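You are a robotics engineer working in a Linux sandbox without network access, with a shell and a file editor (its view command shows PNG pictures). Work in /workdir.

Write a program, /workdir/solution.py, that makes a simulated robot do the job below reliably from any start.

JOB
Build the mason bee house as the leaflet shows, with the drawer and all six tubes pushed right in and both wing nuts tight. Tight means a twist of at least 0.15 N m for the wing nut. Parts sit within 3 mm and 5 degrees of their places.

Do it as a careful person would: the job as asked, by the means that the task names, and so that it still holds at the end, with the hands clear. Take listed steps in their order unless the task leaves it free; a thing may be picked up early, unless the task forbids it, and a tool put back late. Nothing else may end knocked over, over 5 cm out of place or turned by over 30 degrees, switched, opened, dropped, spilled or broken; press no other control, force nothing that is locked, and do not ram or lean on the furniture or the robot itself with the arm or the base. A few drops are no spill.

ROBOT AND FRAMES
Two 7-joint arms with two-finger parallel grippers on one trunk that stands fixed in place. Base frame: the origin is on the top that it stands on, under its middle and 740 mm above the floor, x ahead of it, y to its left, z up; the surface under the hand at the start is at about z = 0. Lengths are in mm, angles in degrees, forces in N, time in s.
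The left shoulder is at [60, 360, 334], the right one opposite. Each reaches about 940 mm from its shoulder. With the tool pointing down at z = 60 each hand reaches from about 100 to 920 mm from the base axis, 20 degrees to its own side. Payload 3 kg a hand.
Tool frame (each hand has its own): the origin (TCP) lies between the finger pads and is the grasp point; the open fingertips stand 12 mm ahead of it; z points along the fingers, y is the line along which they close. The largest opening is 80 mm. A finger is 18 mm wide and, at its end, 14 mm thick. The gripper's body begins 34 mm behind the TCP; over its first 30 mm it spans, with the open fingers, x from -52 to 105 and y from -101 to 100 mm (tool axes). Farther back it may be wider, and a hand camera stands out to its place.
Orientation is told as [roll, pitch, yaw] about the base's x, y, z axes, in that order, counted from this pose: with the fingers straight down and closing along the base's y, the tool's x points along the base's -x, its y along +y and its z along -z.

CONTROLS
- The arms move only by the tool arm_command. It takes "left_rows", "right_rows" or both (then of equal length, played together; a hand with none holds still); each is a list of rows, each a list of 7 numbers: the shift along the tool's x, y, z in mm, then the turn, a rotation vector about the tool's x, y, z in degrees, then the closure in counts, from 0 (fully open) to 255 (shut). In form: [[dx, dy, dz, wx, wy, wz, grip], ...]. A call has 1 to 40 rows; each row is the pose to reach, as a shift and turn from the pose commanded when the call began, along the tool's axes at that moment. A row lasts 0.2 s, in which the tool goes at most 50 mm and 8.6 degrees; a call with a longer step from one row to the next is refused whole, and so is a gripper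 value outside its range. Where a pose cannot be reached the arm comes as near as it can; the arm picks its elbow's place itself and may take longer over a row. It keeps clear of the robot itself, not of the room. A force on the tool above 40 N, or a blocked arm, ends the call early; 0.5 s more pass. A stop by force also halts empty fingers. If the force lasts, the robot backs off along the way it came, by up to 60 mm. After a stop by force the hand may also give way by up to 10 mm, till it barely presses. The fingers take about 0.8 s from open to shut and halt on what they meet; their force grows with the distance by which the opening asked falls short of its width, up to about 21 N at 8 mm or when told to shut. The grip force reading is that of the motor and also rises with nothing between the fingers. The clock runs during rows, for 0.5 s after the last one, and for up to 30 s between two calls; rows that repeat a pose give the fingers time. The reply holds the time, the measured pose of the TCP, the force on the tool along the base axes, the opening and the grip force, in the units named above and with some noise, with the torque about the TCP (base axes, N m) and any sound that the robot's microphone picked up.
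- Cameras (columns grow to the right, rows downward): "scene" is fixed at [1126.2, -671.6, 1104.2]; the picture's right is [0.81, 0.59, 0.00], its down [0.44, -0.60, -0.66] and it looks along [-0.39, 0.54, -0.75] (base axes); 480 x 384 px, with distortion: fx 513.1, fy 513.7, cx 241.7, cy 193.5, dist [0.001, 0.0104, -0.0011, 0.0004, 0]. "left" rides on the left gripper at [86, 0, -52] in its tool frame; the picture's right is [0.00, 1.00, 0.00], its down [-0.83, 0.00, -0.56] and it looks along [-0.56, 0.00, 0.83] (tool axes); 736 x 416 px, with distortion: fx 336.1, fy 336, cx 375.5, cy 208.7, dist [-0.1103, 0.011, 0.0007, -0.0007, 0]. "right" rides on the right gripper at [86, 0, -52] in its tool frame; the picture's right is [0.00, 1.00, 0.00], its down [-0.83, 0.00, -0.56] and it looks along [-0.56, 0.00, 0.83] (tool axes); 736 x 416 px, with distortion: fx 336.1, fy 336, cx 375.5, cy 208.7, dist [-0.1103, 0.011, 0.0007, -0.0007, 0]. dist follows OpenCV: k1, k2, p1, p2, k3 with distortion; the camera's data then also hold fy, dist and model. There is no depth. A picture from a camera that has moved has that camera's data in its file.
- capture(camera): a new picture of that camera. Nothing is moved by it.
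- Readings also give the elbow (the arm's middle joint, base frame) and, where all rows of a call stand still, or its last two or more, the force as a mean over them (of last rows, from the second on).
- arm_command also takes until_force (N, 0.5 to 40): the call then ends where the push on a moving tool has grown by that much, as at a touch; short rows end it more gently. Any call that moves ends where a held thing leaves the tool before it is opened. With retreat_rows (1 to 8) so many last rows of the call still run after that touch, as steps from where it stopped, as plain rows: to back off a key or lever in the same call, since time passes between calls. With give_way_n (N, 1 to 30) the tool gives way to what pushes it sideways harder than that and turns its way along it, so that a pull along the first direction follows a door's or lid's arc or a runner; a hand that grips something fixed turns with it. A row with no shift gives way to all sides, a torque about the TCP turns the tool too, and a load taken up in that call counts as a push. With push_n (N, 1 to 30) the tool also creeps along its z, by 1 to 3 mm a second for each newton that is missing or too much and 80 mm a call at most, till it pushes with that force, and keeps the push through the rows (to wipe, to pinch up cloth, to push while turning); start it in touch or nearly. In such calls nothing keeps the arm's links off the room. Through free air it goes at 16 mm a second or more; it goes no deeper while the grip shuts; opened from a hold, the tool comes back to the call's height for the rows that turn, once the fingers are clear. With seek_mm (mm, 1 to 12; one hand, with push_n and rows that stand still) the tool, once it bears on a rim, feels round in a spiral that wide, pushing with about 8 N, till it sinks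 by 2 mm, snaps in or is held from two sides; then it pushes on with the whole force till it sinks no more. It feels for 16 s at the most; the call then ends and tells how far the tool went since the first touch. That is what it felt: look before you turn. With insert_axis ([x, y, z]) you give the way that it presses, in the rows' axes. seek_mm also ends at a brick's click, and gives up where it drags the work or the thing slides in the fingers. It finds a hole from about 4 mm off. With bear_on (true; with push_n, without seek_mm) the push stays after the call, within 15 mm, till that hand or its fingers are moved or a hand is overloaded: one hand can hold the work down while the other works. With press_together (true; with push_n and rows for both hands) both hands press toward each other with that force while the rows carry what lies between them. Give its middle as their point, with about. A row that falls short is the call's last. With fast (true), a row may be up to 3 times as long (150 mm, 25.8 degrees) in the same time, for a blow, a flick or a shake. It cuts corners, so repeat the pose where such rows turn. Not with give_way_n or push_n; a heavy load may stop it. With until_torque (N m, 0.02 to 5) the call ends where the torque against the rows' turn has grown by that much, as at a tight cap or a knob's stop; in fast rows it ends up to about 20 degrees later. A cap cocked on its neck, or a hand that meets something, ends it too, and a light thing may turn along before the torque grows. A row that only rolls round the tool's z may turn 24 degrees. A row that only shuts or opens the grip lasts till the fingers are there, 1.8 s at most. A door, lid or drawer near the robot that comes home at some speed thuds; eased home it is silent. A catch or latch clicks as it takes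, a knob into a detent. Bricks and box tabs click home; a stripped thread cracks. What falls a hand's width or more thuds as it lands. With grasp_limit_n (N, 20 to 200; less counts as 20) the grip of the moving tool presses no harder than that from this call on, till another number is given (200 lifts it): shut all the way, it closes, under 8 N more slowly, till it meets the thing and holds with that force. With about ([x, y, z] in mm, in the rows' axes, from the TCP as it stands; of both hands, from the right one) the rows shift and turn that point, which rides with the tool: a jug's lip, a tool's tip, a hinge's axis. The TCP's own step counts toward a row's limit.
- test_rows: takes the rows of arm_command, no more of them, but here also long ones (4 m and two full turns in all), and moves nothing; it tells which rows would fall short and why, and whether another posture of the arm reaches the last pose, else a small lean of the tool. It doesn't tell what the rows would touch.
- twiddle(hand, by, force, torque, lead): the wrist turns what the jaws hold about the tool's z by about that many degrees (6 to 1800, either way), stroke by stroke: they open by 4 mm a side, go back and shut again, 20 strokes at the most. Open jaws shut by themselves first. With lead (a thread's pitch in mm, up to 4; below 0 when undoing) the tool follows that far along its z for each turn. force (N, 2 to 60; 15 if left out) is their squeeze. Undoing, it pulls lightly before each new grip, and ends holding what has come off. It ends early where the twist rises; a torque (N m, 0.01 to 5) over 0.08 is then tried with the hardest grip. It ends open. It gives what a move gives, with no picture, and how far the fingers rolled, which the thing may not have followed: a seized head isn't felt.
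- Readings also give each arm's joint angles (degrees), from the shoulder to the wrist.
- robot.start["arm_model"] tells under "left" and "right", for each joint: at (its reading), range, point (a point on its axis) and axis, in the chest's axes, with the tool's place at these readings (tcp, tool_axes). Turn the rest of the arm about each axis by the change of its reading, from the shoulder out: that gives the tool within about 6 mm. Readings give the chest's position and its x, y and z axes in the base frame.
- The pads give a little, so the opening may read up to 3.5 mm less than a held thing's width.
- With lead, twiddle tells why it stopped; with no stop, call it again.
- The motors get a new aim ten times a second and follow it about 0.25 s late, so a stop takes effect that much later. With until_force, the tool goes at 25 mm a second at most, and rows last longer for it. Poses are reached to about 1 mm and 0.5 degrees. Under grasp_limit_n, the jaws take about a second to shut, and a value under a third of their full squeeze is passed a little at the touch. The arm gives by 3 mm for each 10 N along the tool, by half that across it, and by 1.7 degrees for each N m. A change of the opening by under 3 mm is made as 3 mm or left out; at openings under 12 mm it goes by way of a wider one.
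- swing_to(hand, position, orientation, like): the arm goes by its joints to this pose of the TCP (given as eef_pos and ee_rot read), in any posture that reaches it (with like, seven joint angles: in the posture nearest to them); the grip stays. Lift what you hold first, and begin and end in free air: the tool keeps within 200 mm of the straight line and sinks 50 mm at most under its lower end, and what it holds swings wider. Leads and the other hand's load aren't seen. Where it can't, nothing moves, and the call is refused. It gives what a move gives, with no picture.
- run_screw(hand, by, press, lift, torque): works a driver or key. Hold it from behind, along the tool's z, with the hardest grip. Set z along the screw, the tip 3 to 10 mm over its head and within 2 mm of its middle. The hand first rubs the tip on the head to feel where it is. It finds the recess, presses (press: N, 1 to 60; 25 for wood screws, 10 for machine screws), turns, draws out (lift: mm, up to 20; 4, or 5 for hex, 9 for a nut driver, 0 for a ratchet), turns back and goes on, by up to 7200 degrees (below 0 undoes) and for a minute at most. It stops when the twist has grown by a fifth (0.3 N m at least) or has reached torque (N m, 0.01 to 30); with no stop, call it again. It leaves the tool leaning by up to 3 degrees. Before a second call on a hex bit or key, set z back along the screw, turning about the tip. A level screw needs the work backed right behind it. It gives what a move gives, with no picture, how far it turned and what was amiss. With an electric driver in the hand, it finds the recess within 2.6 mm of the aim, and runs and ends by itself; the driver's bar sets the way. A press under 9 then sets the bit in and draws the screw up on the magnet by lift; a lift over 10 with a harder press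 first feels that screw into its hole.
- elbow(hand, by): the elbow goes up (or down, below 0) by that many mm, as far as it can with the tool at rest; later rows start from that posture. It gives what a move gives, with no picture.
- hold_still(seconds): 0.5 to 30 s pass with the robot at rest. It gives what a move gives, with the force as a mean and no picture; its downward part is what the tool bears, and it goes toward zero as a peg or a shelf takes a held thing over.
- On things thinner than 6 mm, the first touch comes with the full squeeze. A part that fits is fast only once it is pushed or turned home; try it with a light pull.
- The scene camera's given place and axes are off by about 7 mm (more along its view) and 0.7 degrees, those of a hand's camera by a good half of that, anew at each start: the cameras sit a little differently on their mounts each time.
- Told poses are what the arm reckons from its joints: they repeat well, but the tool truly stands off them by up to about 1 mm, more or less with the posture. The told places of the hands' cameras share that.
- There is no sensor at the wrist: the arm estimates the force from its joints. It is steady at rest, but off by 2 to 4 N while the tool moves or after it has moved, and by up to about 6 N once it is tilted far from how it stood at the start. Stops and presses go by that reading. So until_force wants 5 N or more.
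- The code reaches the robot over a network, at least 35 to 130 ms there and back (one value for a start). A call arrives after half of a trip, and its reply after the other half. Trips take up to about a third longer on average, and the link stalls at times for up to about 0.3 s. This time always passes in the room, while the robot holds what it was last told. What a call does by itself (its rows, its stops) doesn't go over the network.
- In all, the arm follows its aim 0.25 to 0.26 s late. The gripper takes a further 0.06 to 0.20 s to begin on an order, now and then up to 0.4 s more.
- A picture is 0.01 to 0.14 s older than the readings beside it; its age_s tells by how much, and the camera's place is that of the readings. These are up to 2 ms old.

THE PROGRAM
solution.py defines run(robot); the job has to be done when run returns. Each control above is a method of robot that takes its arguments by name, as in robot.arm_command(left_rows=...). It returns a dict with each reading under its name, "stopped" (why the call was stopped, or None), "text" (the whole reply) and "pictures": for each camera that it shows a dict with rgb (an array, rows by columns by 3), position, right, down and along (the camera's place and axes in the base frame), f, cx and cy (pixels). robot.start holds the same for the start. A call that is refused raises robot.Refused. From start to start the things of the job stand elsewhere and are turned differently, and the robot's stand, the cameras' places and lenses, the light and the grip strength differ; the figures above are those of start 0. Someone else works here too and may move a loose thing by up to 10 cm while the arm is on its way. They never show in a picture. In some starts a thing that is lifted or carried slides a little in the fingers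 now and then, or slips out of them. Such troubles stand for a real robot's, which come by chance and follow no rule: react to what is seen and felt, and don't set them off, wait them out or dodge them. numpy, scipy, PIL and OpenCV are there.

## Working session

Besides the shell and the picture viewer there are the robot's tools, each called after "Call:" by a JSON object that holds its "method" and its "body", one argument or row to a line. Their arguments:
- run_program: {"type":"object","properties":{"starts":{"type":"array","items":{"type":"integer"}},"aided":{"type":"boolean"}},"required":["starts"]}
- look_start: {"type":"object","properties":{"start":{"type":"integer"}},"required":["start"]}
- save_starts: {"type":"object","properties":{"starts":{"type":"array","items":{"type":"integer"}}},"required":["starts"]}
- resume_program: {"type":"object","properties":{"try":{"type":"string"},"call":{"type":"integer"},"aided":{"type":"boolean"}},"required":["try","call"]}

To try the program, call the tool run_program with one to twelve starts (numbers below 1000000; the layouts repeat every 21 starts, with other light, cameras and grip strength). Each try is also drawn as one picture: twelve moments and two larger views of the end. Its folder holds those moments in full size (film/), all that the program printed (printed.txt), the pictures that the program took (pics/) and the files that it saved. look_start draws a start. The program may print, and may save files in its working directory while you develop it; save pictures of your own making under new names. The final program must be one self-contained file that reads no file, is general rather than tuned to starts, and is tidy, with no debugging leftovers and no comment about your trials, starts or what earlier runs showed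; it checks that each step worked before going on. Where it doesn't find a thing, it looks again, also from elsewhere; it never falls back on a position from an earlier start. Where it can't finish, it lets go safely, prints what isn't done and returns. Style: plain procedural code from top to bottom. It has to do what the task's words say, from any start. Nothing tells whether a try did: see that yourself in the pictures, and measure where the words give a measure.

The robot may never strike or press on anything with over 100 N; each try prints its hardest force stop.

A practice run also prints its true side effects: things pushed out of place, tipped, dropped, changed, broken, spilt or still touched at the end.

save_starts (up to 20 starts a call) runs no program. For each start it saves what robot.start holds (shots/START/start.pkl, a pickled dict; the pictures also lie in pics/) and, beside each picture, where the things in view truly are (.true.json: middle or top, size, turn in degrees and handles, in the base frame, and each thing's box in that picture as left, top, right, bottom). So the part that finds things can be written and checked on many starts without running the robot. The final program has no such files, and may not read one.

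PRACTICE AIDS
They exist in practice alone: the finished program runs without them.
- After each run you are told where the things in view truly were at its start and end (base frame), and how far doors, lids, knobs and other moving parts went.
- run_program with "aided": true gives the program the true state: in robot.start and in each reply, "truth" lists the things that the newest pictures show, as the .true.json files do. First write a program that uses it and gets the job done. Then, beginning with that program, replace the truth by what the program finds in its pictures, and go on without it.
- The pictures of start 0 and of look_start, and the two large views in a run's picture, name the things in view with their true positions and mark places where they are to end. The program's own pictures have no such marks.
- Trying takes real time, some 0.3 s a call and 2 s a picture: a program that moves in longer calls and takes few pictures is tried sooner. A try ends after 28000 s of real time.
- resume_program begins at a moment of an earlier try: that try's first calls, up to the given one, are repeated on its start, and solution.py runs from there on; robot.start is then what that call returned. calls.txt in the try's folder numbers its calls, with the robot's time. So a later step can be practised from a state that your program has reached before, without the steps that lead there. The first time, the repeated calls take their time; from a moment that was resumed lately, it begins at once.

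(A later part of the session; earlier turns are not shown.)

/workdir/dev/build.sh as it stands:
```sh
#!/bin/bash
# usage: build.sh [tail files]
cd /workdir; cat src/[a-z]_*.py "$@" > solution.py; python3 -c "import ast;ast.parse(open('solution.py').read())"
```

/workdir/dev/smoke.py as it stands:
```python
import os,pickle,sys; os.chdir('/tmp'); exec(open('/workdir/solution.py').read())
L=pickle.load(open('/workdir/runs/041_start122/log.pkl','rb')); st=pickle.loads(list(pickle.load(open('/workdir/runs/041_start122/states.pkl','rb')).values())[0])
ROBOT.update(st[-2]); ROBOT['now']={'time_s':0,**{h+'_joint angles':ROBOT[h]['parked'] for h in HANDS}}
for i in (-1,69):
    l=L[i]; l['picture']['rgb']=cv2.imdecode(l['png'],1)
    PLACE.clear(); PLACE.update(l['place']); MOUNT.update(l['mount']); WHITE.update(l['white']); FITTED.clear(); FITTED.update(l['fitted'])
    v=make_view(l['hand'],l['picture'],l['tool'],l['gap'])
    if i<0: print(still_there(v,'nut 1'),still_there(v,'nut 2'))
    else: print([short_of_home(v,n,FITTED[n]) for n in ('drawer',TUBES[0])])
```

```bash
cd /workdir && cat src/f_look.py src/g_hand.py
```

```text
# ---------------------------------------------------------------- looking round

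AREA = (430, 0), (370, 560)
OVERVIEW = (470, 230, 180), (480, 200, 90), (480, 170, -90)
SECOND_OVERVIEW = (380, 330, 180), (420, 60, 135), (560, 260, 135)
# how a load may have slid: along the tool's x and z, and turned about its y
SLIDES = (0, 0, 0), (0, 6, 0), (0, 0, 10), (0, 0, -10), (6, 0, 0), (-6, 0, 0), (0, 0, 22), (0, 0, -22)


def overviews(spots):
    """Views of the whole table. Each free hand takes its camera to the spots on its own side."""
    views = []
    for hand, side in zip(HANDS, (1, -1)):
        if not busy(hand):
            open_to(hand, 80)
            for x, y, heading in spots:
                pose = aimed(heading * side, 24)
                pose[:3, 3] = (x, y * side, 440) - pose[:3, :3] @ CAMERA[:3, 3]
                if travel(hand, pose):
                    views.append(look(hand))
            park(hand)
    return views


def in_sight(spot, tool, width):
    """Whether no tall thing stands between a hand's camera and a square of some width round a spot."""
    points = spot + patch((-0.5, 0.5), (-0.5, 0.5), 0) * width
    eye = (tool @ CAMERA)[:3, 3]
    return not any(hidden(apply(inverse(PLACE[n]), points), apply(inverse(PLACE[n]), eye), shape_of(n)["solid"], 0).any()
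                   for n in ("shell", "roof", "block", "guard", "leaflet") if n in PLACE)


def views_round(spot, distance=380, count=3):
    """Views of a spot from several sides, taken by a free hand. Beside a wall, only the spot itself need show."""
    views = []
    for width in (30, 0):
        for hand in sorted(HANDS, key=lambda h: np.linalg.norm(ROBOT[h]["points"][0] - spot)):
            if busy(hand) or len(views) > 1:
                continue
            open_to(hand, 80)
            for farther, lean in ((0, 0), (40, -15), (110, -25)):
                for heading in (180, 60, -60, 120, -120, 0):
                    pose = view_pose(aimed(heading, lean), spot, distance + farther)
                    if (len(views) < count and all(apart(pose, view["tool"])[1] > 50 for view in views)
                            and in_sight(spot, pose, width) and passable(hand, [pose], 80, room=15) and travel(hand, pose)):
                        views.append(look(hand))
    return views


def search(name, views, centre, reach):
    """Finds a thing in the views at hand, else from nearer by, else in new views of the whole table."""
    if views:
        if find(views, name, centre, reach):
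            return True
        centre = candidates(views, name, centre, reach, 1)[0][0][:2, 3]
    if find(views_round(np.r_[centre, 30]), name, centre, (170, 170)):
        return True
    return find(overviews(OVERVIEW + SECOND_OVERVIEW), name, *AREA)


def check_boards(views):
    """Notes where the boards lie now, as far as the views show them. They are loose, and a finger can drag them."""
    for name in BOARDS if views else ():
        pose, score = fit(views, name, PLACE[name], reaches=(16, 12, 8, 5, 3, 2, 2))
        if score > 0.85 and apart(pose, PLACE[name])[0] > 2.5:
            PLACE[name] = pose
    PLACE["rack"] = PLACE["tube board"]


def nut_near(name, spot, reach=14):
    """Looks from nearby whether a nut stands or lies near a spot."""
    views = views_round(spot + (0, 0, 8), 190, 2)
    check_boards(views)
    return bool(views) and nut_at(views, name, spot, reach, (0, 4, 8) if spot[2] > 20 and reach < 50 else (0,))


def nut_among(name, views, centre, reach, count=3, margin=130):
    """Looks for a nut at the most striking spots in some views."""
    check_boards(views)
    return bool(views) and any(nut_near(name, spot) for spot in nut_spots(views, centre, reach, count, margin))


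def find_again(name):
    """Looks for a thing where it last was, then farther and farther away."""
    if name not in NUTS:
        return search(name, [], middle_of(name)[:2], None)
    if name in PLACE:
        spot = np.r_[middle_of(name)[:2], floor_of(name)]
        del PLACE[name]
        if nut_near(name, spot, 25) or spot[2] < 20 and nut_among(name, views_round(spot), spot[:2], (170, 170)):
            return True
    if "roof" in FITTED and nut_near(name, apply(PLACE["roof"], (0, 0, 10)), 100):
        return True
    return (nut_among(name, overviews(OVERVIEW + SECOND_OVERVIEW), *AREA, 4)
            or any(nut_among(name, views_round(middle_of("shell") + apply(turn(0, 0, way), (130, 0, -70))),
                             middle_of("shell")[:2], (220, 220), 2) for way in range(0, 360, 90))
            or nut_among(name, overviews(OVERVIEW + SECOND_OVERVIEW), *AREA, 10, 300))


def survey():
    """Finds everything on the table, and how the cameras sit on their mounts."""
    views = overviews(OVERVIEW)
    for hand in HANDS:
        WHITE[hand] = table_tint([view for view in views if view["hand"] == hand])
    for name in ("shell", "roof", "block", "drawer"):
        PLACE[name] = candidates(views, name, *AREA, 1)[0][0]
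    PLACE.update(adjust(views, PLACE, (5, 5, 2, 2, 2, 3), (12, 12, 8, 5, 3, 2, 2), HANDS))
    PLACE.update(adjust(views, PLACE, (5, 5, 2, 2, 2, 3), (8, 8, 5, 3, 2, 2), HANDS, pads=True))
    if not all(search(name, views, *AREA) for name in ("leaflet", "shell", "roof", "guard", "block", "drawer", *TUBES)):
        return False
    tubes = np.mean([middle_of(name) for name in TUBES], 0)
    if not (search("tube board", views, tubes[:2], (110, 110))
            and search("roof board", views, middle_of("guard")[:2], (190, 190))):
        return False
    if apply(inverse(PLACE["tube board"]), tubes)[1] > 0:
        PLACE["tube board"] = PLACE["tube board"] @ turn(0, 0, 180)
    PLACE["rack"], PLACE["stand"] = PLACE["tube board"], PLACE["guard"]
    SLOTS.extend(sorted((PLACE[name] for name in TUBES), key=lambda at: -apart(at, PLACE["shell"])[0]))
    PLACE.update(zip(TUBES, SLOTS))
    for name in NUTS:
        nut_among(name, views, *AREA)
    return True


def front_view(hand, distance=230):
    """A view down on the house's front, by this hand if it can get there, or None."""
    target = apply(PLACE["shell"], (0, -70, 70))
    for turns in (((90, 58), (90, 45)), ((-90, 15), (0, 25), (180, 25))):
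        for viewer in (hand, other(hand)):
            for heading, lean in turns:
                pose = view_pose(PLACE["shell"] @ aimed(heading, lean), target, distance)
                if not busy(viewer) and passable(viewer, [pose], gap_of(viewer), room=12) and travel(viewer, pose):
                    return look(viewer)
    return None


def still_there(view, name):
    """Tells whether a thing shows about where it is thought to be, and notes its exact pose."""
    if name in NUTS:
        return nut_at([view], name, np.r_[middle_of(name)[:2], floor_of(name)], 7)
    before, tilt = (levelled(name), 0.03) if name == "shell" else (PLACE[name], 0.3)

    def rated(start, reaches):
        pose = adjust([view], {name: start}, (10, 10, 0.3, tilt, tilt, 10), reaches)[name]
        score = alignment(view, *shown_edges(view, name, pose), np.zeros((1, 3)), 0.7)[0]
        return score - 0.006 * apart(before, pose)[0], pose

    score, pose = rated(before, (12, 8, 5, 3, 2, 2))
    if score < 0.62 or apart(before, pose)[0] > 3:
        fits = [rated(start, (5, 3, 2, 2)) for start in sweep(view, name, before)]
        score, pose = max([(score, pose), *fits], key=lambda entry: entry[0])
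    if score < 0.27 or agreement([view], name, pose) < 0.45:
        return False
    put(name, pose)
    return True


def check_house(hand):
    """Notes where the house stands now, looking for it if need be. Gives a view of its front, or None."""
    top = "roof" if "roof" in FITTED else "shell"
    for _ in range(2):
        view = front_view(hand)
        if view and still_there(view, top):
            return view
        if not find_again(top):
            break
    return None


def still_held(view, freedom=(3, 3, 3, 3, 3, 3)):
    """Tells whether the hand's load shows in its fingers, and notes how it sits there.

    A tube's far end is out of sight, so the tube is taken to be pitched as before unless it has clearly drooped.
    """
    name, grasp = HELD[view["hand"]]
    fits = []
    for x, z, tilt in SLIDES[:1] if name in NUTS else SLIDES:
        start = view["tool"] @ shift(x, 0, z) @ turn(0, tilt, 0) @ grasp
        fits.append(fit([view], name, start, freedom, (5, 3, 2, 2) if name in NUTS else (12, 8, 5, 3, 2, 2)))
        if fits[-1][1] > 0.75:
            break
    pose, score = max(fits, key=lambda entry: entry[1])
    if name in TUBES and abs(apply(inverse(view["tool"] @ grasp) @ pose, (0, 60, 0))[2]) < 3.2:
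        pose = fit([view], name, view["tool"] @ grasp, (3, 3, 0.01, 0.01, 3, 3), (5, 3, 2, 2))[0]
    if score > 0.45:
        HELD[view["hand"]] = name, inverse(view["tool"]) @ pose
    return score > 0.45


def by_mouth(view, name, home):
    """The pose of a tube that sticks in the block, found by its mouth, which is greyer than its wall. Or None."""
    outs = np.arange(-4, 45, 0.25)[:, None, None] * (0, -1, 0)
    greys = []
    for radii in ((1, 2, 3, 4), (6.5, 7.5)):
        pixels = project(view, apply(home, np.vstack([ring_edges((0, -60, 0), 1, r)[0] for r in radii]) + outs))
        greys.append(sample(view["tint"], pixels).mean(1) @ (-1, 1))
    score = greys[0] - greys[1]
    for twin in set(TUBES) & set(FITTED) - {name}:
        score[np.linalg.norm(pixels.mean(1) - project(view, apply(PLACE[twin], (0, -60, 0))), axis=1) < 7] = 0
    return home @ shift(*outs[score.argmax(), 0]) if score.max() > 0.2 else None


def by_edges(view, name, home):
    """The pose of a part on its way into the house, or None."""
    way = way_in(name)
    freedom = (*(0.6 + 2.4 * np.abs(way)), 0.3, 0.3, 0.3) if way[1] else (1.5, 1.5, 3, 2, 2, 1)
    starts = [home @ shift(*-out * way) for out in range(0, 46 if way[1] else 23, 3)]
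    pose, score = max((fit([view], name, start, freedom, (4, 2, 2)) for start in starts), key=lambda entry: entry[1])
    return pose if score >= 0.5 else None


def short_of_home(view, name, home):
    """How far a part in the house is from its home along its way in, or None if it doesn't show there."""
    home = PLACE["shell"] @ home
    pose = (by_mouth if name in TUBES else by_edges)(view, name, home)
    if pose is None:
        return None
    PLACE[name] = pose
    corners = shape_of(name)["skin"]
    return ((corners - apply(inverse(home) @ pose, corners)) @ way_in(name)).max()


# ---------------------------------------------------------------- handling

def take(hand, name, grasp):
    """Takes hold of a thing, after a last look from just above it."""
    local, width, opening = grasp
    open_to(hand, opening)
    if not travel(hand, raised(PLACE[name] @ local, 55)) or not still_there(look(hand), name):
        return False
    goal = PLACE[name] @ local
    if not passable(hand, [raised(goal, 28), goal], opening, (name,), 1, 0.5):
        return False
    settle(hand, raised(goal, 28))
    low = name in NUTS and lean_of(PLACE[name]) > 45
    glide(hand, raised(goal, 2 * low), 4, until_force=12)
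    if arrived(hand, raised(goal, 2 * low), 2.5):
        if low:
            glide(hand, raised(goal, -7), 1, until_force=7)
            glide(hand, raised(tool_of(hand), 0.5))
        open_to(hand, 0)
        if width - 5 < gap_of(hand) < opening - 4:
            TAKEN[hand] = tool_of(hand), opening
            HELD[hand] = name, inverse(tool_of(hand)) @ PLACE.pop(name)
            return True
        open_to(hand, opening)
        if name in NUTS:
            BLOCKED.append((hand, goal))
    glide(hand, raised(goal, 55))
    return False


def carried(hand, pose):
    """The tool's pose that gives its load this pose."""
    return pose @ inverse(HELD[hand][1])


def let_go(hand, opening):
    """Opens the fingers and lifts them clear."""
    name, grasp = HELD.pop(hand)
    put(name, tool_of(hand) @ grasp)
    open_to(hand, opening)
    tool = tool_of(hand)
    glide(hand, shift(*-25 * PLACE[name][:3, 1]) @ tool if name in TUBES else raised(tool, 45), 15)


def move(name, goal, hand, grasp, lift):
    """Lifts a thing a little, or not at all, and sets it down at another pose."""
    if not take(hand, name, grasp):
        return False
    glide(hand, raised(tool_of(hand), lift), 8)
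    start, end = tool_of(hand) @ HELD[hand][1], raised(goal, lift)
    length, angle = apart(start, end)
    shares = eased(int(max(length / (15 if lift else 5), angle / 5)) + 2)
    fine = holds(hand) and play(hand, [carried(hand, between(start, end, share)) for share in shares])
    if holds(hand):
        glide(hand, raised(tool_of(hand), -lift), 4, until_force=15)
        let_go(hand, grasp[2])
    if fine:
        put(name, goal)
    return still_there(look(hand), name) and fine


def arrange(name, need):
    """Moves a thing, if it has to be moved for a need to be met. A nut in a cramped spot is first got into the open."""
    for spare in (6, 4, 3):
        if need(spare):
            return True
        plan = plan_place(name, need, moving_grasps(name))
        if plan is None and name in NUTS:
            plan = plan_place(name, lambda more: in_reach(name, more // 2 + 3), rough_grasps(name))
        if plan is None or all(np.less(apart(PLACE[name], plan[0]), (4, 3))):
            break
        if not move(name, *plan) and not find_again(name):
            return False
    return bool(need(3))


def arrange_house(rider, need):
    """Arranges the house, together with a part that is in or on it but not yet home."""
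    FITTED[rider] = inverse(PLACE["shell"]) @ PLACE[rider]
    arrange("roof" if "roof" in FITTED else "shell", need)
    del FITTED[rider]


def aim(hand, slack):
    """Takes a look at the load and the shell. Tells whether both show, and the load has slid by less than the slack."""
    name, before = HELD[hand]
    view = look(hand)
    if not still_held(view) or name != "roof" and not still_there(view, "shell"):
        return False
    if name in TUBES:
        put("shell", levelled("shell"))
    points = shape_of(name)["skin"]
    return np.linalg.norm(apply(before, points) - apply(HELD[hand][1], points), axis=1).max() < slack


def line_up(hand, name, home):
    """Takes the load to the start of its way in, after a look from above that. Tells whether it can go on."""
    if not (travel(hand, carried(hand, raised(way_of(name, home)[0], 22))) and holds(hand) and aim(hand, np.inf)):
        return False
    tools = [carried(hand, pose) for pose in way_of(name, home)]
    return passable(hand, tools, TAKEN[hand][1], ("shell",), 1, 1) and glide(hand, tools[0], 8)


def depth_of(hand, home):
    """How far the hand's load has entered the house."""
    name, grasp = HELD[hand]
    return (inverse(on_way(name, home, 0)) @ tool_of(hand) @ grasp)[:3, 3] @ way_in(name)


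def enter(hand, name, home, nudge):
    """Takes the load along its way into the house. Tells whether it got to where it is let go."""
    if not (settle(hand, carried(hand, on_way(name, home, -5) @ nudge)) and aim(hand, 7)
            and settle(hand, carried(hand, on_way(name, home, -4) @ nudge))
            and glide(hand, carried(hand, on_way(name, home, 8) @ nudge), 1.6, until_force=7)
            and aim(hand, 7) and depth_of(hand, home) > 5):
        return False
    end = carried(hand, way_of(name, home)[1] @ between(np.eye(4), nudge, 0.5))
    glide(hand, end, 5, until_force=12)
    return apart(tool_of(hand), end)[0] < 16


def bring(hand, name, home):
    """Brings the load into the house, trying a little aside where it doesn't enter."""
    way = way_in(name)
    for x, y in ((0, 0), (0, 0), (0, 1), (0, -1), (1, 0), (-1, 0)):
        if not line_up(hand, name, home):
            break
        if enter(hand, name, home, shift(*(np.cross((1, 0, 0), way) * y + (x, 0, 0)) * (1.4 if way[1] else 0.8))):
            return True
        back = max(depth_of(hand, home), -10) + (40 if name in TUBES else 16)
        glide(hand, shift(*-back * on_way(name, home, 0)[:3, :3] @ way) @ tool_of(hand), 6)
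        if not holds(hand):
            break
    return False


def holds(hand):
    """Whether the hand still has its load. If not, it is noted as lying below, and the hand goes up."""
    if hand in HELD and gap_of(hand) < 1.5:
        name, grasp = HELD.pop(hand)
        pose = tool_of(hand) @ grasp
        roofed = "roof" in FITTED and (np.abs(apply(inverse(PLACE["roof"]), pose[:3, 3])[:2]) < 95).all()
        put(name, flat(*pose[:2, 3], PLACE["roof"][2, 3] + 10 if roofed else ground_at(pose[:3, 3]), yaw_of(pose)))
        glide(hand, raised(tool_of(hand), 80), 15)
    return hand in HELD


def put_back(hand):
    """Sets a load that the hand still has down where it was taken."""
    if holds(hand):
        tool, opening = TAKEN[hand]
        if not travel(hand, raised(tool, 45)) and park(hand):
            travel(hand, raised(tool, 45))
        if holds(hand):
            glide(hand, raised(tool_of(hand), tool[2, 3] - tool_of(hand)[2, 3]), 3, until_force=8)
            let_go(hand, opening)


def build_in(name, home):
    """Takes a part and brings it into the house. Gives the hand that did it, or None."""
    for _ in range(7):
        if not any(arrange(thing, lambda spare: plan_part(name, home, max(spare - 4, 2))) for thing in (name, "shell")):
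            if not (arrange("shell", lambda spare: in_reach(name, spare // 3)) and find_again(name)):
                return None
            continue
        hand, grasp, PLACE[name] = best_plan(name, home)
        if name == "roof" and not check_house(hand):
            return None
        if take(hand, name, grasp):
            glide(hand, raised(tool_of(hand), 30), 8)
            for again in (True, False):
                if holds(hand) and still_held(look(hand)) and bring(hand, name, home):
                    let_go(hand, grasp[2])
                    if kind_of(name) not in PUSHES or still_there(look(hand), name):
                        return hand
                if not (again and holds(hand) and park(hand) and check_house(other(hand))):
                    break
            put_back(hand)
        if hand in HELD:
            return None
        if fell_in(hand, name, home):
            return hand
        if not find_again(name):
            return None
    return None


def fell_in(hand, name, home):
    """Whether a part that was lost next to its place in the house is there."""
    if np.linalg.norm(middle_of(name)[:2] - apply(PLACE["shell"] @ home, shape_of(name)["middle"])[:2]) > 60:
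        return False
    stood = PLACE.pop(name)
    view = check_house(hand)
    if view and short_of_home(view, name, home) is not None:
        return True
    PLACE[name] = stood
    return False


def back_up(hand, home, postures):
    """Sets a hand's shut fingers behind the shell, if there is room for that."""
    pose = plan_backing(hand, home, postures)
    if pose is not None:
        open_to(hand, 0)
        if travel(hand, pose @ shift(0, 0, -25), alone=False):
            HOLDING.add(hand)
            glide(hand, pose, 5, until_force=8)


def release(hand):
    if hand in HOLDING:
        glide(hand, tool_of(hand) @ shift(0, 0, -35), 8)
        HOLDING.remove(hand)


def push_in(hand, name, home, force):
    """Pushes a part in with shut fingers; for a firm push the other hand backs the house. Gives how far short it stays."""
    arrange_house(name, lambda spare: plan_push(name, home, spare=max(spare - 4, 2)))
    plan = plan_push(name, home, (hand, other(hand))) or plan_push(name, home, spare=2)
    if plan is None:
        return None
    hand, goal = plan
    way = (PLACE["shell"] @ home)[:3, 1]
    out = max((PLACE["shell"] @ home)[:3, 3] @ way - PLACE[name][:3, 3] @ way, 0)
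    open_to(hand, 0)
    if not travel(hand, shift(*-way * (out + 10)) @ goal):
        return None
    if force > 15:
        back_up(other(hand), home, [joints_of(hand), solve(hand, goal, spare=2)])
    glide(hand, shift(*way * (1.5 + 0.75 * force * busy(other(hand)))) @ goal, 2, until_force=force)
    view = look(hand)
    PLACE[name] = PLACE["shell"] @ home
    seen = still_there(view, "shell")
    short = PUSHES[kind_of(name)][0][1] - apply(inverse(PLACE["shell"] @ home) @ view["tool"], FINGER_EDGE[:3, 3])[1]
    PLACE[name] = PLACE["shell"] @ home @ shift(0, -max(short, 0), 0)
    glide(hand, shift(*-way * 30) @ tool_of(hand), 8)
    release(other(hand))
    return short if seen and (force <= 15 or check_house(hand)) else None


def press_down(hand, name, force):
    """Presses on the top of a part with shut fingers."""
    top = PLACE[name] @ shift(0, 0, shape_of(name)["high"][2] + 12)
    for heading in range(0, 360, 45):
        pose = top @ aimed(heading, 0)
        if passable(hand, [raised(pose, 30), raised(pose, 2)], 0, (name,)):
            open_to(hand, 0)
            if travel(hand, raised(pose, 15)):
                glide(hand, raised(pose, -25), 2, until_force=force)
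                glide(hand, raised(tool_of(hand), 40))
            return


def seat(hand, name, home):
    """Brings a part in the house home and checks that, by where the push on it ends or by sight."""
    for force in (12, 24, 30, 30):
        if kind_of(name) in PUSHES:
            short = push_in(hand, name, home, force)
        else:
            if force > 15:
                press_down(hand, name, force)
            view = look(hand) if name == "roof" else check_house(hand)
            short = view and short_of_home(view, name, home)
        if short is None:
            check_house(hand)
        elif short < SLACK[kind_of(name)]:
            seen = inverse(PLACE["shell"]) @ PLACE[name]
            FITTED[name] = flat(*seen[:2, 3], home[2, 3], yaw_of(seen)) if name == "block" else home
            put("shell", PLACE["shell"])
            return True
    return False


def install(name, home):
    hand = build_in(name, home)
    return bool(hand) and seat(hand, name, home)
```

```bash
cd /workdir && cat src/h_nuts.py src/z_run.py dev/hooks.py dev/main.py
```

```text
# ---------------------------------------------------------------- the wing nuts

def clear_site(name):
    """Moves a nut that lies where the house is built to a spot where it can be taken."""
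    if name in PLACE and not off_site(name):
        arrange(name, lambda spare: off_site(name) and any(takings(name, nut_grasps(name))))


def clear_for(name):
    """Moves a nut to where it can be taken and stood up once the roof is on."""
    return ((name in PLACE or find_again(name))
            and arrange(name, lambda spare: supposing({"roof": HOMES["roof"]}, 0, plan_standing, name, spare)))


def slide_away(name, stud):
    """Slides the house away from a nut, if it can be to where a stud stays in reach."""
    before = apart(PLACE["shell"], PLACE[name])[0]
    arrange("roof", lambda spare: apart(PLACE["shell"], PLACE[name])[0] > before + 5 * spare
            and (spare < 4 or stud_in_reach(stud, 2)))


def stand_up(name):
    """Stands a nut on the roof."""
    plan = plan_standing(name)
    if plan is None or not take(plan[0], name, plan[1]):
        return
    hand, grasp, goal = plan
    ledge = inverse(PLACE["roof"]) @ goal
    glide(hand, raised(tool_of(hand), 45), 8)
    if holds(hand) and travel(hand, carried(hand, raised(goal, 30))) and holds(hand):
        if still_there(look(hand), "roof"):
            goal = carried(hand, PLACE["roof"] @ ledge)
            settle(hand, raised(goal, 5))
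            glide(hand, raised(goal, -0.5), 1.5, until_force=6)
            let_go(hand, grasp[2])
    put_back(hand)


def steady(hand, stud, postures):
    """Presses down on the roof with shut fingers and keeps pressing, clear of the other arm's postures."""
    open_to(hand, 0)
    for pose in (pose for spare in (7, 2) for pose in steadyings(hand, stud, postures, spare)):
        if travel(hand, raised(pose, 25), alone=False):
            HOLDING.add(hand)
            glide(hand, raised(pose, 5), 10)
            glide(hand, raised(pose, -4), 1.5, until_force=6)
            order("arm_command", **{hand + "_rows": [[0, 0, 0, 0, 0, 0, GRIP[hand]]] * 8},
                  push_n=15, insert_axis=(-tool_of(hand)[2, :3]).tolist(), bear_on=True)
            return


def roll(hand, angle, step=12, **options):
    """Turns the tool about its own axis."""
    rows = [[0, 0, 0, 0, 0, float(angle * share), GRIP[hand]] for share in eased(int(abs(angle) / step) + 2)]
    return order("arm_command", **{hand + "_rows": rows}, **options)


def rolled(hand, start):
    """How far the tool has turned about its own axis from a pose: -90 to 270 degrees."""
    return wrap(yaw_of(inverse(start) @ tool_of(hand)) - 90) + 90


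def over(hand, start, stud, height):
    """The tool's pose, turned like the start, that has the held nut's base at a height above a stud's foot."""
    pose = start.copy()
    pose[:3, 3] = apply(stud, (0, 0, height)) - start[:3, :3] @ HELD[hand][1][:3, 3]
    return pose


def aim_nut(hand, stud):
    """Takes a look at the nut in the hand and at the roof. Gives the stud's pose, or None."""
    view = look(hand)
    if not still_held(view, (0.3, 2, 3, 0.1, 0.1, 3)) or not still_there(view, "roof"):
        return None
    return fit([view], "stud", PLACE["roof"] @ stud, (1, 1, 0.05, 0.1, 0.1, 1), (5, 3, 2, 2))[0]


def set_on(hand, stud, start, postures):
    """Sets the nut in the hand on a stud and gives it the first half turn, while the other hand steadies the house."""
    if not travel(hand, over(hand, start, PLACE["roof"] @ stud, 35)) or aim_nut(hand, stud) is None:
        return False
    steady(other(hand), stud, postures)
    settle(hand, over(hand, start, PLACE["roof"] @ stud, 19))
    seen = aim_nut(hand, stud)
    if seen is None:
        return False
    settle(hand, over(hand, start, seen, 13))
    glide(hand, over(hand, start, seen, 5), 1, until_force=5)
    if (tool_of(hand) @ HELD[hand][1])[2, 3] - seen[2, 3] > 8:
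        order("arm_command", **{hand + "_rows": [[0, 0, 0, 0, 0, 0, GRIP[hand]]] * 2}, push_n=6, seek_mm=4)
    roll(hand, 180, push_n=5)
    name, grasp = HELD.pop(hand)
    put(name, tool_of(hand) @ grasp)
    open_to(hand, 42)
    return True


def seen_on(hand, name, stud, start, height):
    """Looks at a stud from two sides with open fingers. Tells whether the nut is on it, below this height."""
    views = []
    for angle in (180, 0):
        roll(hand, angle - rolled(hand, start), 20)
        views.append(look(hand))
    foot = apply(PLACE["roof"], stud[:3, 3])
    return (nut_at(views, name, foot, 3, range(-2, 10)) and lean_of(PLACE[name]) < 5
            and PLACE[name][2, 3] - foot[2] < height)


def twist_of(hand):
    """The torque against a turn to the right about the tool's axis."""
    return -tool_of(hand)[:3, 2] @ ROBOT["now"][hand + "_wrist_torque"]


def strain_of(twists):
    """By how much the latest twists together have been clearly above the usual one."""
    return np.cumsum(np.array(twists[::-1]) - np.median(twists) - 0.2).max()


def stroke(hand, start, twists):
    """Turns a nut on by half a turn. Tells whether it came tight: the twist stays high, or its wings pry the fingers."""
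    open_to(hand, 0)
    loose, careful = gap_of(hand), 1
    for _ in range(35):
        left = 180 - rolled(hand, start)
        if left < 3:
            break
        if careful or strain_of(twists) > 0:
            roll(hand, min(6, left))
            careful = max(careful - 1, 0)
        elif not roll(hand, left, until_torque=0.3):
            careful = 5
        twists.append(twist_of(hand))
        if strain_of(twists) > 0.6 or gap_of(hand) > loose + 1.2:
            return True
    return False


def turn_down(hand, name, stud, start):
    """Turns a nut that sits on a stud down till it is tight. Turns of the open fingers first show what no twist reads as."""
    if not seen_on(hand, name, stud, start, 9):
        return False
    twists = []
    for _ in range(7):
        roll(hand, 6)
        twists.append(twist_of(hand))
    start, top = start.copy(), apply(PLACE["roof"], stud[:3, 3])[2]
    for count in range(20):
        start[:3, 3] = *PLACE[name][:2, 3], top + max(15, 19 - count / 2)
        roll(hand, -rolled(hand, start), 20)
        glide(hand, start)
        tight = stroke(hand, start, twists)
        open_to(hand, 42)
        if tight:
            return seen_on(hand, name, stud, start, 2)
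    return False


def plan_screwing(name, stud):
    """A hand and a grasp for an upright nut, where the turning starts and the arm's postures in it, or None."""
    for spare in (7, 2) if lean_of(PLACE[name]) < 45 else ():
        for hand, grasp, _ in takings(name, hub_grasps(name)):
            plan = without(name, plan_turning, stud, hand, spare)
            if plan:
                return hand, grasp, *plan
    return None


def on_stud(name, stud):
    """Whether a nut sits upright on a stud, below its tip."""
    x, y, z = apply(inverse(PLACE["roof"] @ stud), PLACE[name][:3, 3])
    return np.hypot(x, y) < 4 and z < 8 and lean_of(PLACE[name]) < 5


def turn_on(name, stud):
    """Turns a nut that already sits on a stud down, with either hand. Tells whether it came tight."""
    for hand in hands_for(name):
        plan = plan_turning(stud, hand, 2)
        if plan:
            open_to(hand, 42)
            if travel(hand, raised(plan[0], 25)):
                steady(other(hand), stud, plan[1])
                return let_off(hand, turn_down(hand, name, stud, plan[0]))
    return False


def let_off(hand, outcome):
    """Takes both hands off the roof, and passes the outcome of their work on."""
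    glide(hand, raised(tool_of(hand), 40), 10)
    release(other(hand))
    put_back(hand)
    return outcome


def put_on(name, stud):
    """Takes an upright nut to a stud and turns it down. Tells whether it came tight.

    A lying nut is only stood up, and from one that can't be got at the house is slid away.
    """
    plan = plan_screwing(name, stud)
    if plan is None:
        if clear_for(name):
            stand_up(name)
        elif name in PLACE:
            slide_away(name, stud)
        return False
    hand, grasp, start, postures = plan
    if not take(hand, name, grasp):
        return False
    glide(hand, raised(tool_of(hand), 45), 8)
    return let_off(hand, gap_of(hand) < 15 and set_on(hand, stud, start, postures) and turn_down(hand, name, stud, start))


def screw_on(name, stud):
    """Screws a nut on a stud and tightens it."""
    for _ in range(9):
        if not find_again(name):
            return False
        if floor_of(name) > 20:
            arrange_house(name, lambda spare: without(name, stud_in_reach, stud, max(spare - 4, 2)))
        if turn_on(name, stud) if on_stud(name, stud) else put_on(name, stud):
            FITTED[name] = FITTED["roof"] @ stud @ turn(0, 0, yaw_of(PLACE[name]) - yaw_of(PLACE["roof"]))
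            check_house(HANDS[0])
            return True
    return False


# ---------------------------------------------------------------- the job

def start_up(robot):
    for table in (ROBOT, WHITE, PLACE, HELD, TAKEN, FITTED, SLOTS, HOLDING, BLOCKED):
        table.clear()
    ROBOT.update(robot=robot, now=robot.start)
    for hand in HANDS:
        ROBOT[hand] = read_arm(robot.start, hand)
        ROBOT[hand]["parked"] = solve(hand, PARKED[hand])
        GRIP[hand], MOUNT[hand] = 0, np.eye(4)


def bring_near(name):
    """Moves a part that can't be taken by a grasp that does for building it in."""
    arrange(name, lambda spare: any(takings(name, GRASPS[name])))


def fit_drawer():
    for nut in NUTS:
        clear_site(nut)
    bring_near("drawer")
    arrange("shell", drawer_goes_in)
    return install("drawer", HOMES["drawer"])


def all_home():
    """Sees that the drawer and the tubes are still home, and pushes back what has crept out."""
    view = check_house(hands_for("drawer")[0])
    shorts = {name: view and short_of_home(view, name, FITTED[name]) for name in ("drawer", *TUBES)}
    for name, short in shorts.items():
        if short is None or short > 1.5:
            home = FITTED.pop(name)
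            PLACE[name] = PLACE["shell"] @ home @ shift(0, -(short or 20), 0)
            if not seat(hands_for(name)[0], name, home):
                return False
    put("shell", PLACE["shell"])
    return True


def step(name):
    """Does the leaflet's step for a part."""
    BLOCKED.clear()
    if name == "drawer":
        return fit_drawer()
    if name == "block":
        bring_near("block")
        arrange("shell", rest_goes_in)
    if name in TUBES:
        return install(name, FITTED["block"] @ TUBE_HOMES[TUBES.index(name)])
    if name == "guard" and not all_home():
        return False
    if name in NUTS:
        return screw_on(name, STUDS[NUTS.index(name)])
    if name == "roof":
        for nut in NUTS:
            clear_for(nut)
    return install(name, HOMES[name])


def run(robot):
    start_up(robot)
    if survey():
        for name in PARTS:
            if not step(name):
                break
    for hand in HANDS:
        release(hand)
        put_back(hand)
    for hand in HANDS:
        park(hand)
    missing = [name for name in PARTS if name not in FITTED]
    print("Not done: " + ", ".join(missing) if missing else "The bee house is built.")

import pickle, time, glob, json, os
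LOG=[]
_make_view=make_view
def make_view(hand,picture,tool,gap):
    LOG.append(dict(hand=hand,picture={k:v for k,v in picture.items() if k!='rgb'},png=cv2.imencode('.png',picture['rgb'])[1],tool=tool,gap=gap,place={k:v.copy() for k,v in PLACE.items()},held=dict(HELD),mount=dict(MOUNT),white=dict(WHITE),fitted=dict(FITTED),t=ROBOT['now']['time_s'],joints={k:joints_of(k) for k in HANDS}))
    v=_make_view(hand,picture,tool,gap); v['id']=len(LOG)-1
    return v
STATES={}; CALLS=[0]
class Counting:
    def __init__(s,r): s.r=r; s.Refused=r.Refused
    def __getattr__(s,k):
        f=getattr(s.r,k)
        def g(**a):
            CALLS[0]+=1
            try: return f(**a)
            except s.Refused as e: REFUSED[0]=str(e)[:300]; raise
        return g
def mark(tag):
    STATES[round(ROBOT['now']['time_s'],1)]=pickle.dumps((tag,GRIP,MOUNT,WHITE,PLACE,HELD,FITTED,HOLDING,TAKEN,SLOTS,{h:ROBOT[h] for h in HANDS},CALLS[0]))
    print(f"MARK {tag} call={CALLS[0]} t={ROBOT['now']['time_s']}")
def dump():
    for l in LOG:
        if 'rgb' in l['picture']:
            l['picture']=dict(l['picture']); l['png']=cv2.imencode('.png',l['picture'].pop('rgb'))[1]
    pickle.dump(LOG,open('log.pkl','wb')); pickle.dump(STATES,open('states.pkl','wb'))
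def begin0(robot):
    ROBOT.update(robot=Counting(robot),now=robot.start)
    t=round(robot.start['time_s'],1)
    if t>1:
        for f in sorted(glob.glob('/workdir/runs/*/states.pkl'))[::-1]:
            S=pickle.load(open(f,'rb')); k=[k for k in S if abs(k-t)<0.6]
            if k:
                tag,*ds,slots,arms,CALLS[0]=pickle.loads(S[k[0]]); SLOTS.extend(slots)
                for a,b in zip((GRIP,MOUNT,WHITE,PLACE,HELD,FITTED,HOLDING,TAKEN),ds): a.update(b)
                ROBOT.update(arms); print('resumed',tag,f); return tag
        print('NO STATE',t); raise SystemExit
    for h in HANDS: ROBOT[h]=read_arm(robot.start,h); ROBOT[h]['parked']=solve(h,PARKED[h]); GRIP[h]=0; MOUNT[h]=np.eye(4)
def show(p): return f"({p[0,3]:.1f},{p[1,3]:.1f},{p[2,3]:.1f}|{' '.join(f'{a:.1f}' for a in Rotation.from_matrix(p[:3,:3]).as_euler('xyz',degrees=True))})"
def brief(h,tag=''):
    r=ROBOT['now']
    print(tag,r[h+'_eef_pos'],r[h+'_ee_rot'],'F',r[h+'_ft_force'],'T',r[h+'_wrist_torque'],'gap',r[h+'_finger_gap'],[l[:260] for l in r['text'].split('\n') if l and not l.startswith(('left','right','chest','time','stops so'))])
_order=order; MOVES=open('moves.txt','w'); REFUSED=['']
def order(control,**a):
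    ok=_order(control,**a)
    if control!='hold_still':
        h=a.get('hand') or ('left' if 'left_rows' in a else 'right'); r=ROBOT['now']
        MOVES.write(f"c{CALLS[0]} {control[:5]} {h[0]} {ok} {r[h+'_eef_pos']} {r[h+'_ee_rot']} q{np.round(r[h+'_joint angles']).astype(int).tolist()} F{r[h+'_ft_force']} g{r[h+'_finger_gap']} {np.round(a['like']).astype(int).tolist() if 'like' in a else ''} {[l[:200] for l in r['text'].split(chr(10)) if l and not l.startswith(('left','right','chest','time','stops so'))] if ok is not None else REFUSED[0]}\n"); MOVES.flush()
    if not ok:
        h=a.get('hand') or ('left' if 'left_rows' in a else 'right'); r=ROBOT['now']
        print(f"  STOP c{CALLS[0]} {h} {r[h+'_eef_pos']} F{r[h+'_ft_force']}",str(r['stopped']).split('):')[-1][:34])
    return ok
def _wrap_fit(f,held):
    def g(view,*a):
        get=lambda: HELD[view['hand']][1] if held else PLACE[a[0]]
        b=get().copy(); ok=f(view,*a); n=HELD[view['hand']][0] if held else a[0]
        print(f"  v{view['id']} {'held ' if held else ''}{n} {'' if ok else 'LOST'}{show(inverse(b)@get())} {agreement([view],n,view['tool']@get() if held else get()):.2f}")
        return ok
    return g
still_there=_wrap_fit(still_there,False); still_held=_wrap_fit(still_held,True)
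def _trace(name,only_fail=False):
    f=globals()[name]
    def g(*a,**k):
        r=f(*a,**k)
        if not only_fail or not r: print(f"{name}({','.join(x for x in a if isinstance(x,str))}) -> {bool(r)} c{CALLS[0]}")
        return r
    globals()[name]=g
for _n in ('find_again','move','press_down','enter','set_on','turn_down','seen_on','turn_on','fell_in','stand_up'): _trace(_n)
_nut_at=nut_at
def nut_at(views,name,spot,reach,*a,**k):
    ok=_nut_at(views,name,spot,reach,*a,**k)
    print(f"  v{views[0]['id']}-{views[-1]['id']} {name} r{reach}",f"{show(PLACE[name])} {nut_scores(views,name,PLACE[name],np.zeros((1,3)))[0]:.2f} {agreement(views,name,PLACE[name]):.2f}" if ok else f'NONE {np.round(spot)}')
    return ok
for _n in ('take','travel','find','survey','check_house','arrange','line_up','bring','all_home'): _trace(_n,True)
_steady=steady
def steady(h,*a):
    _steady(h,*a); print('steady',h,h in HOLDING,f"c{CALLS[0]}")
_put_back=put_back
def put_back(h):
    if h in HELD: print('put_back',h,HELD[h][0],f"c{CALLS[0]}")
    _put_back(h)
import traceback
_roll=roll
def roll(hand,angle,step=12,**o):
    ok=_roll(hand,angle,step,**o); r=ROBOT['now']
    if GRIP[hand]==255: print(f"   roll {angle:.0f} {'' if ok else 'STOP'} z{r[hand+'_eef_pos'][2]} T{twist_of(hand):.2f} gap {gap_of(hand)}",[l[:80] for l in r['text'].split('\n') if 'sound' in l] or '')
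    return ok
def _val(name):
    f=globals()[name]
    def g(*a,**k):
        r=f(*a,**k); print(f"{name}({','.join(x for x in a if isinstance(x,str))}) = {r if r is None else round(float(r),1)} c{CALLS[0]}"); return r
    globals()[name]=g
_val('short_of_home')
_val('push_in')
_pb=plan_backing
def plan_backing(h,p,*a):
    r=_pb(h,p,*a)
    if len(a)==1: print('backing',h,r is not None and show(inverse(PLACE['shell'])@r))
    return r
_holds=holds
def holds(h):
    n=HELD.get(h); r=_holds(h)
    if n and not r: print('DROPPED',n[0],show(PLACE[n[0]]),CALLS[0])
    return r
_plan_place=plan_place
def plan_place(name,need,*a):
    t=time.process_time(); r=_plan_place(name,need,*a); print(f"plan_place {name} {show(PLACE[name])} ->",r and f"{show(r[0])} {r[1]} lift {r[3]}",'%.0fs'%(time.process_time()-t)); return r
import sys
class Tee:
    def __init__(s): s.f=open('full.txt','w'); s.o=sys.stdout
    def write(s,t): s.f.write(t); s.f.flush()
    def flush(s): pass
def run(robot):
    tee=sys.stdout=Tee(); t0=time.process_time()
    parts = ["drawer", "block", *TUBES, "guard", "roof", *NUTS]
    try:
        tag=begin0(robot)
        if tag and tag!='survey': parts=parts[parts.index(tag)+1:]
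        if tag or survey():
            if not tag: mark('survey')
            while parts and step(parts[0]):
                mark(parts.pop(0))
        for hand in HANDS:
            release(hand); put_back(hand)
        for hand in HANDS: park(hand)
    except Exception:
        e=traceback.format_exc(); print(e); tee.o.write(e[-400:])
    finally:
        sys.stdout=tee.o; dump()
    print("Not done: " + ", ".join(parts) if parts else "built.", 'cpu %.0f'%(time.process_time()-t0))
```

```bash
cd /workdir && dev/build.sh dev/hooks.py dev/main.py && python dev/smoke.py 2>&1 | tail -5; df -h /workdir | tail -1; free -m
```

```text
  v0 nut 2 LOST(0.0,0.0,0.0|0.0 0.0 0.0) 0.08
True False
short_of_home(drawer) = 0.1 c0
short_of_home(tube 1) = -0.7 c0
[np.float64(0.07897818562042147), np.float64(-0.7499999999999716)]
/dev/vda        252G  5.7G   76G   7% /
               total        used        free      shared  buff/cache   available
Mem:            3984         405        3466          13         356        3579
Swap:              0           0           0
```

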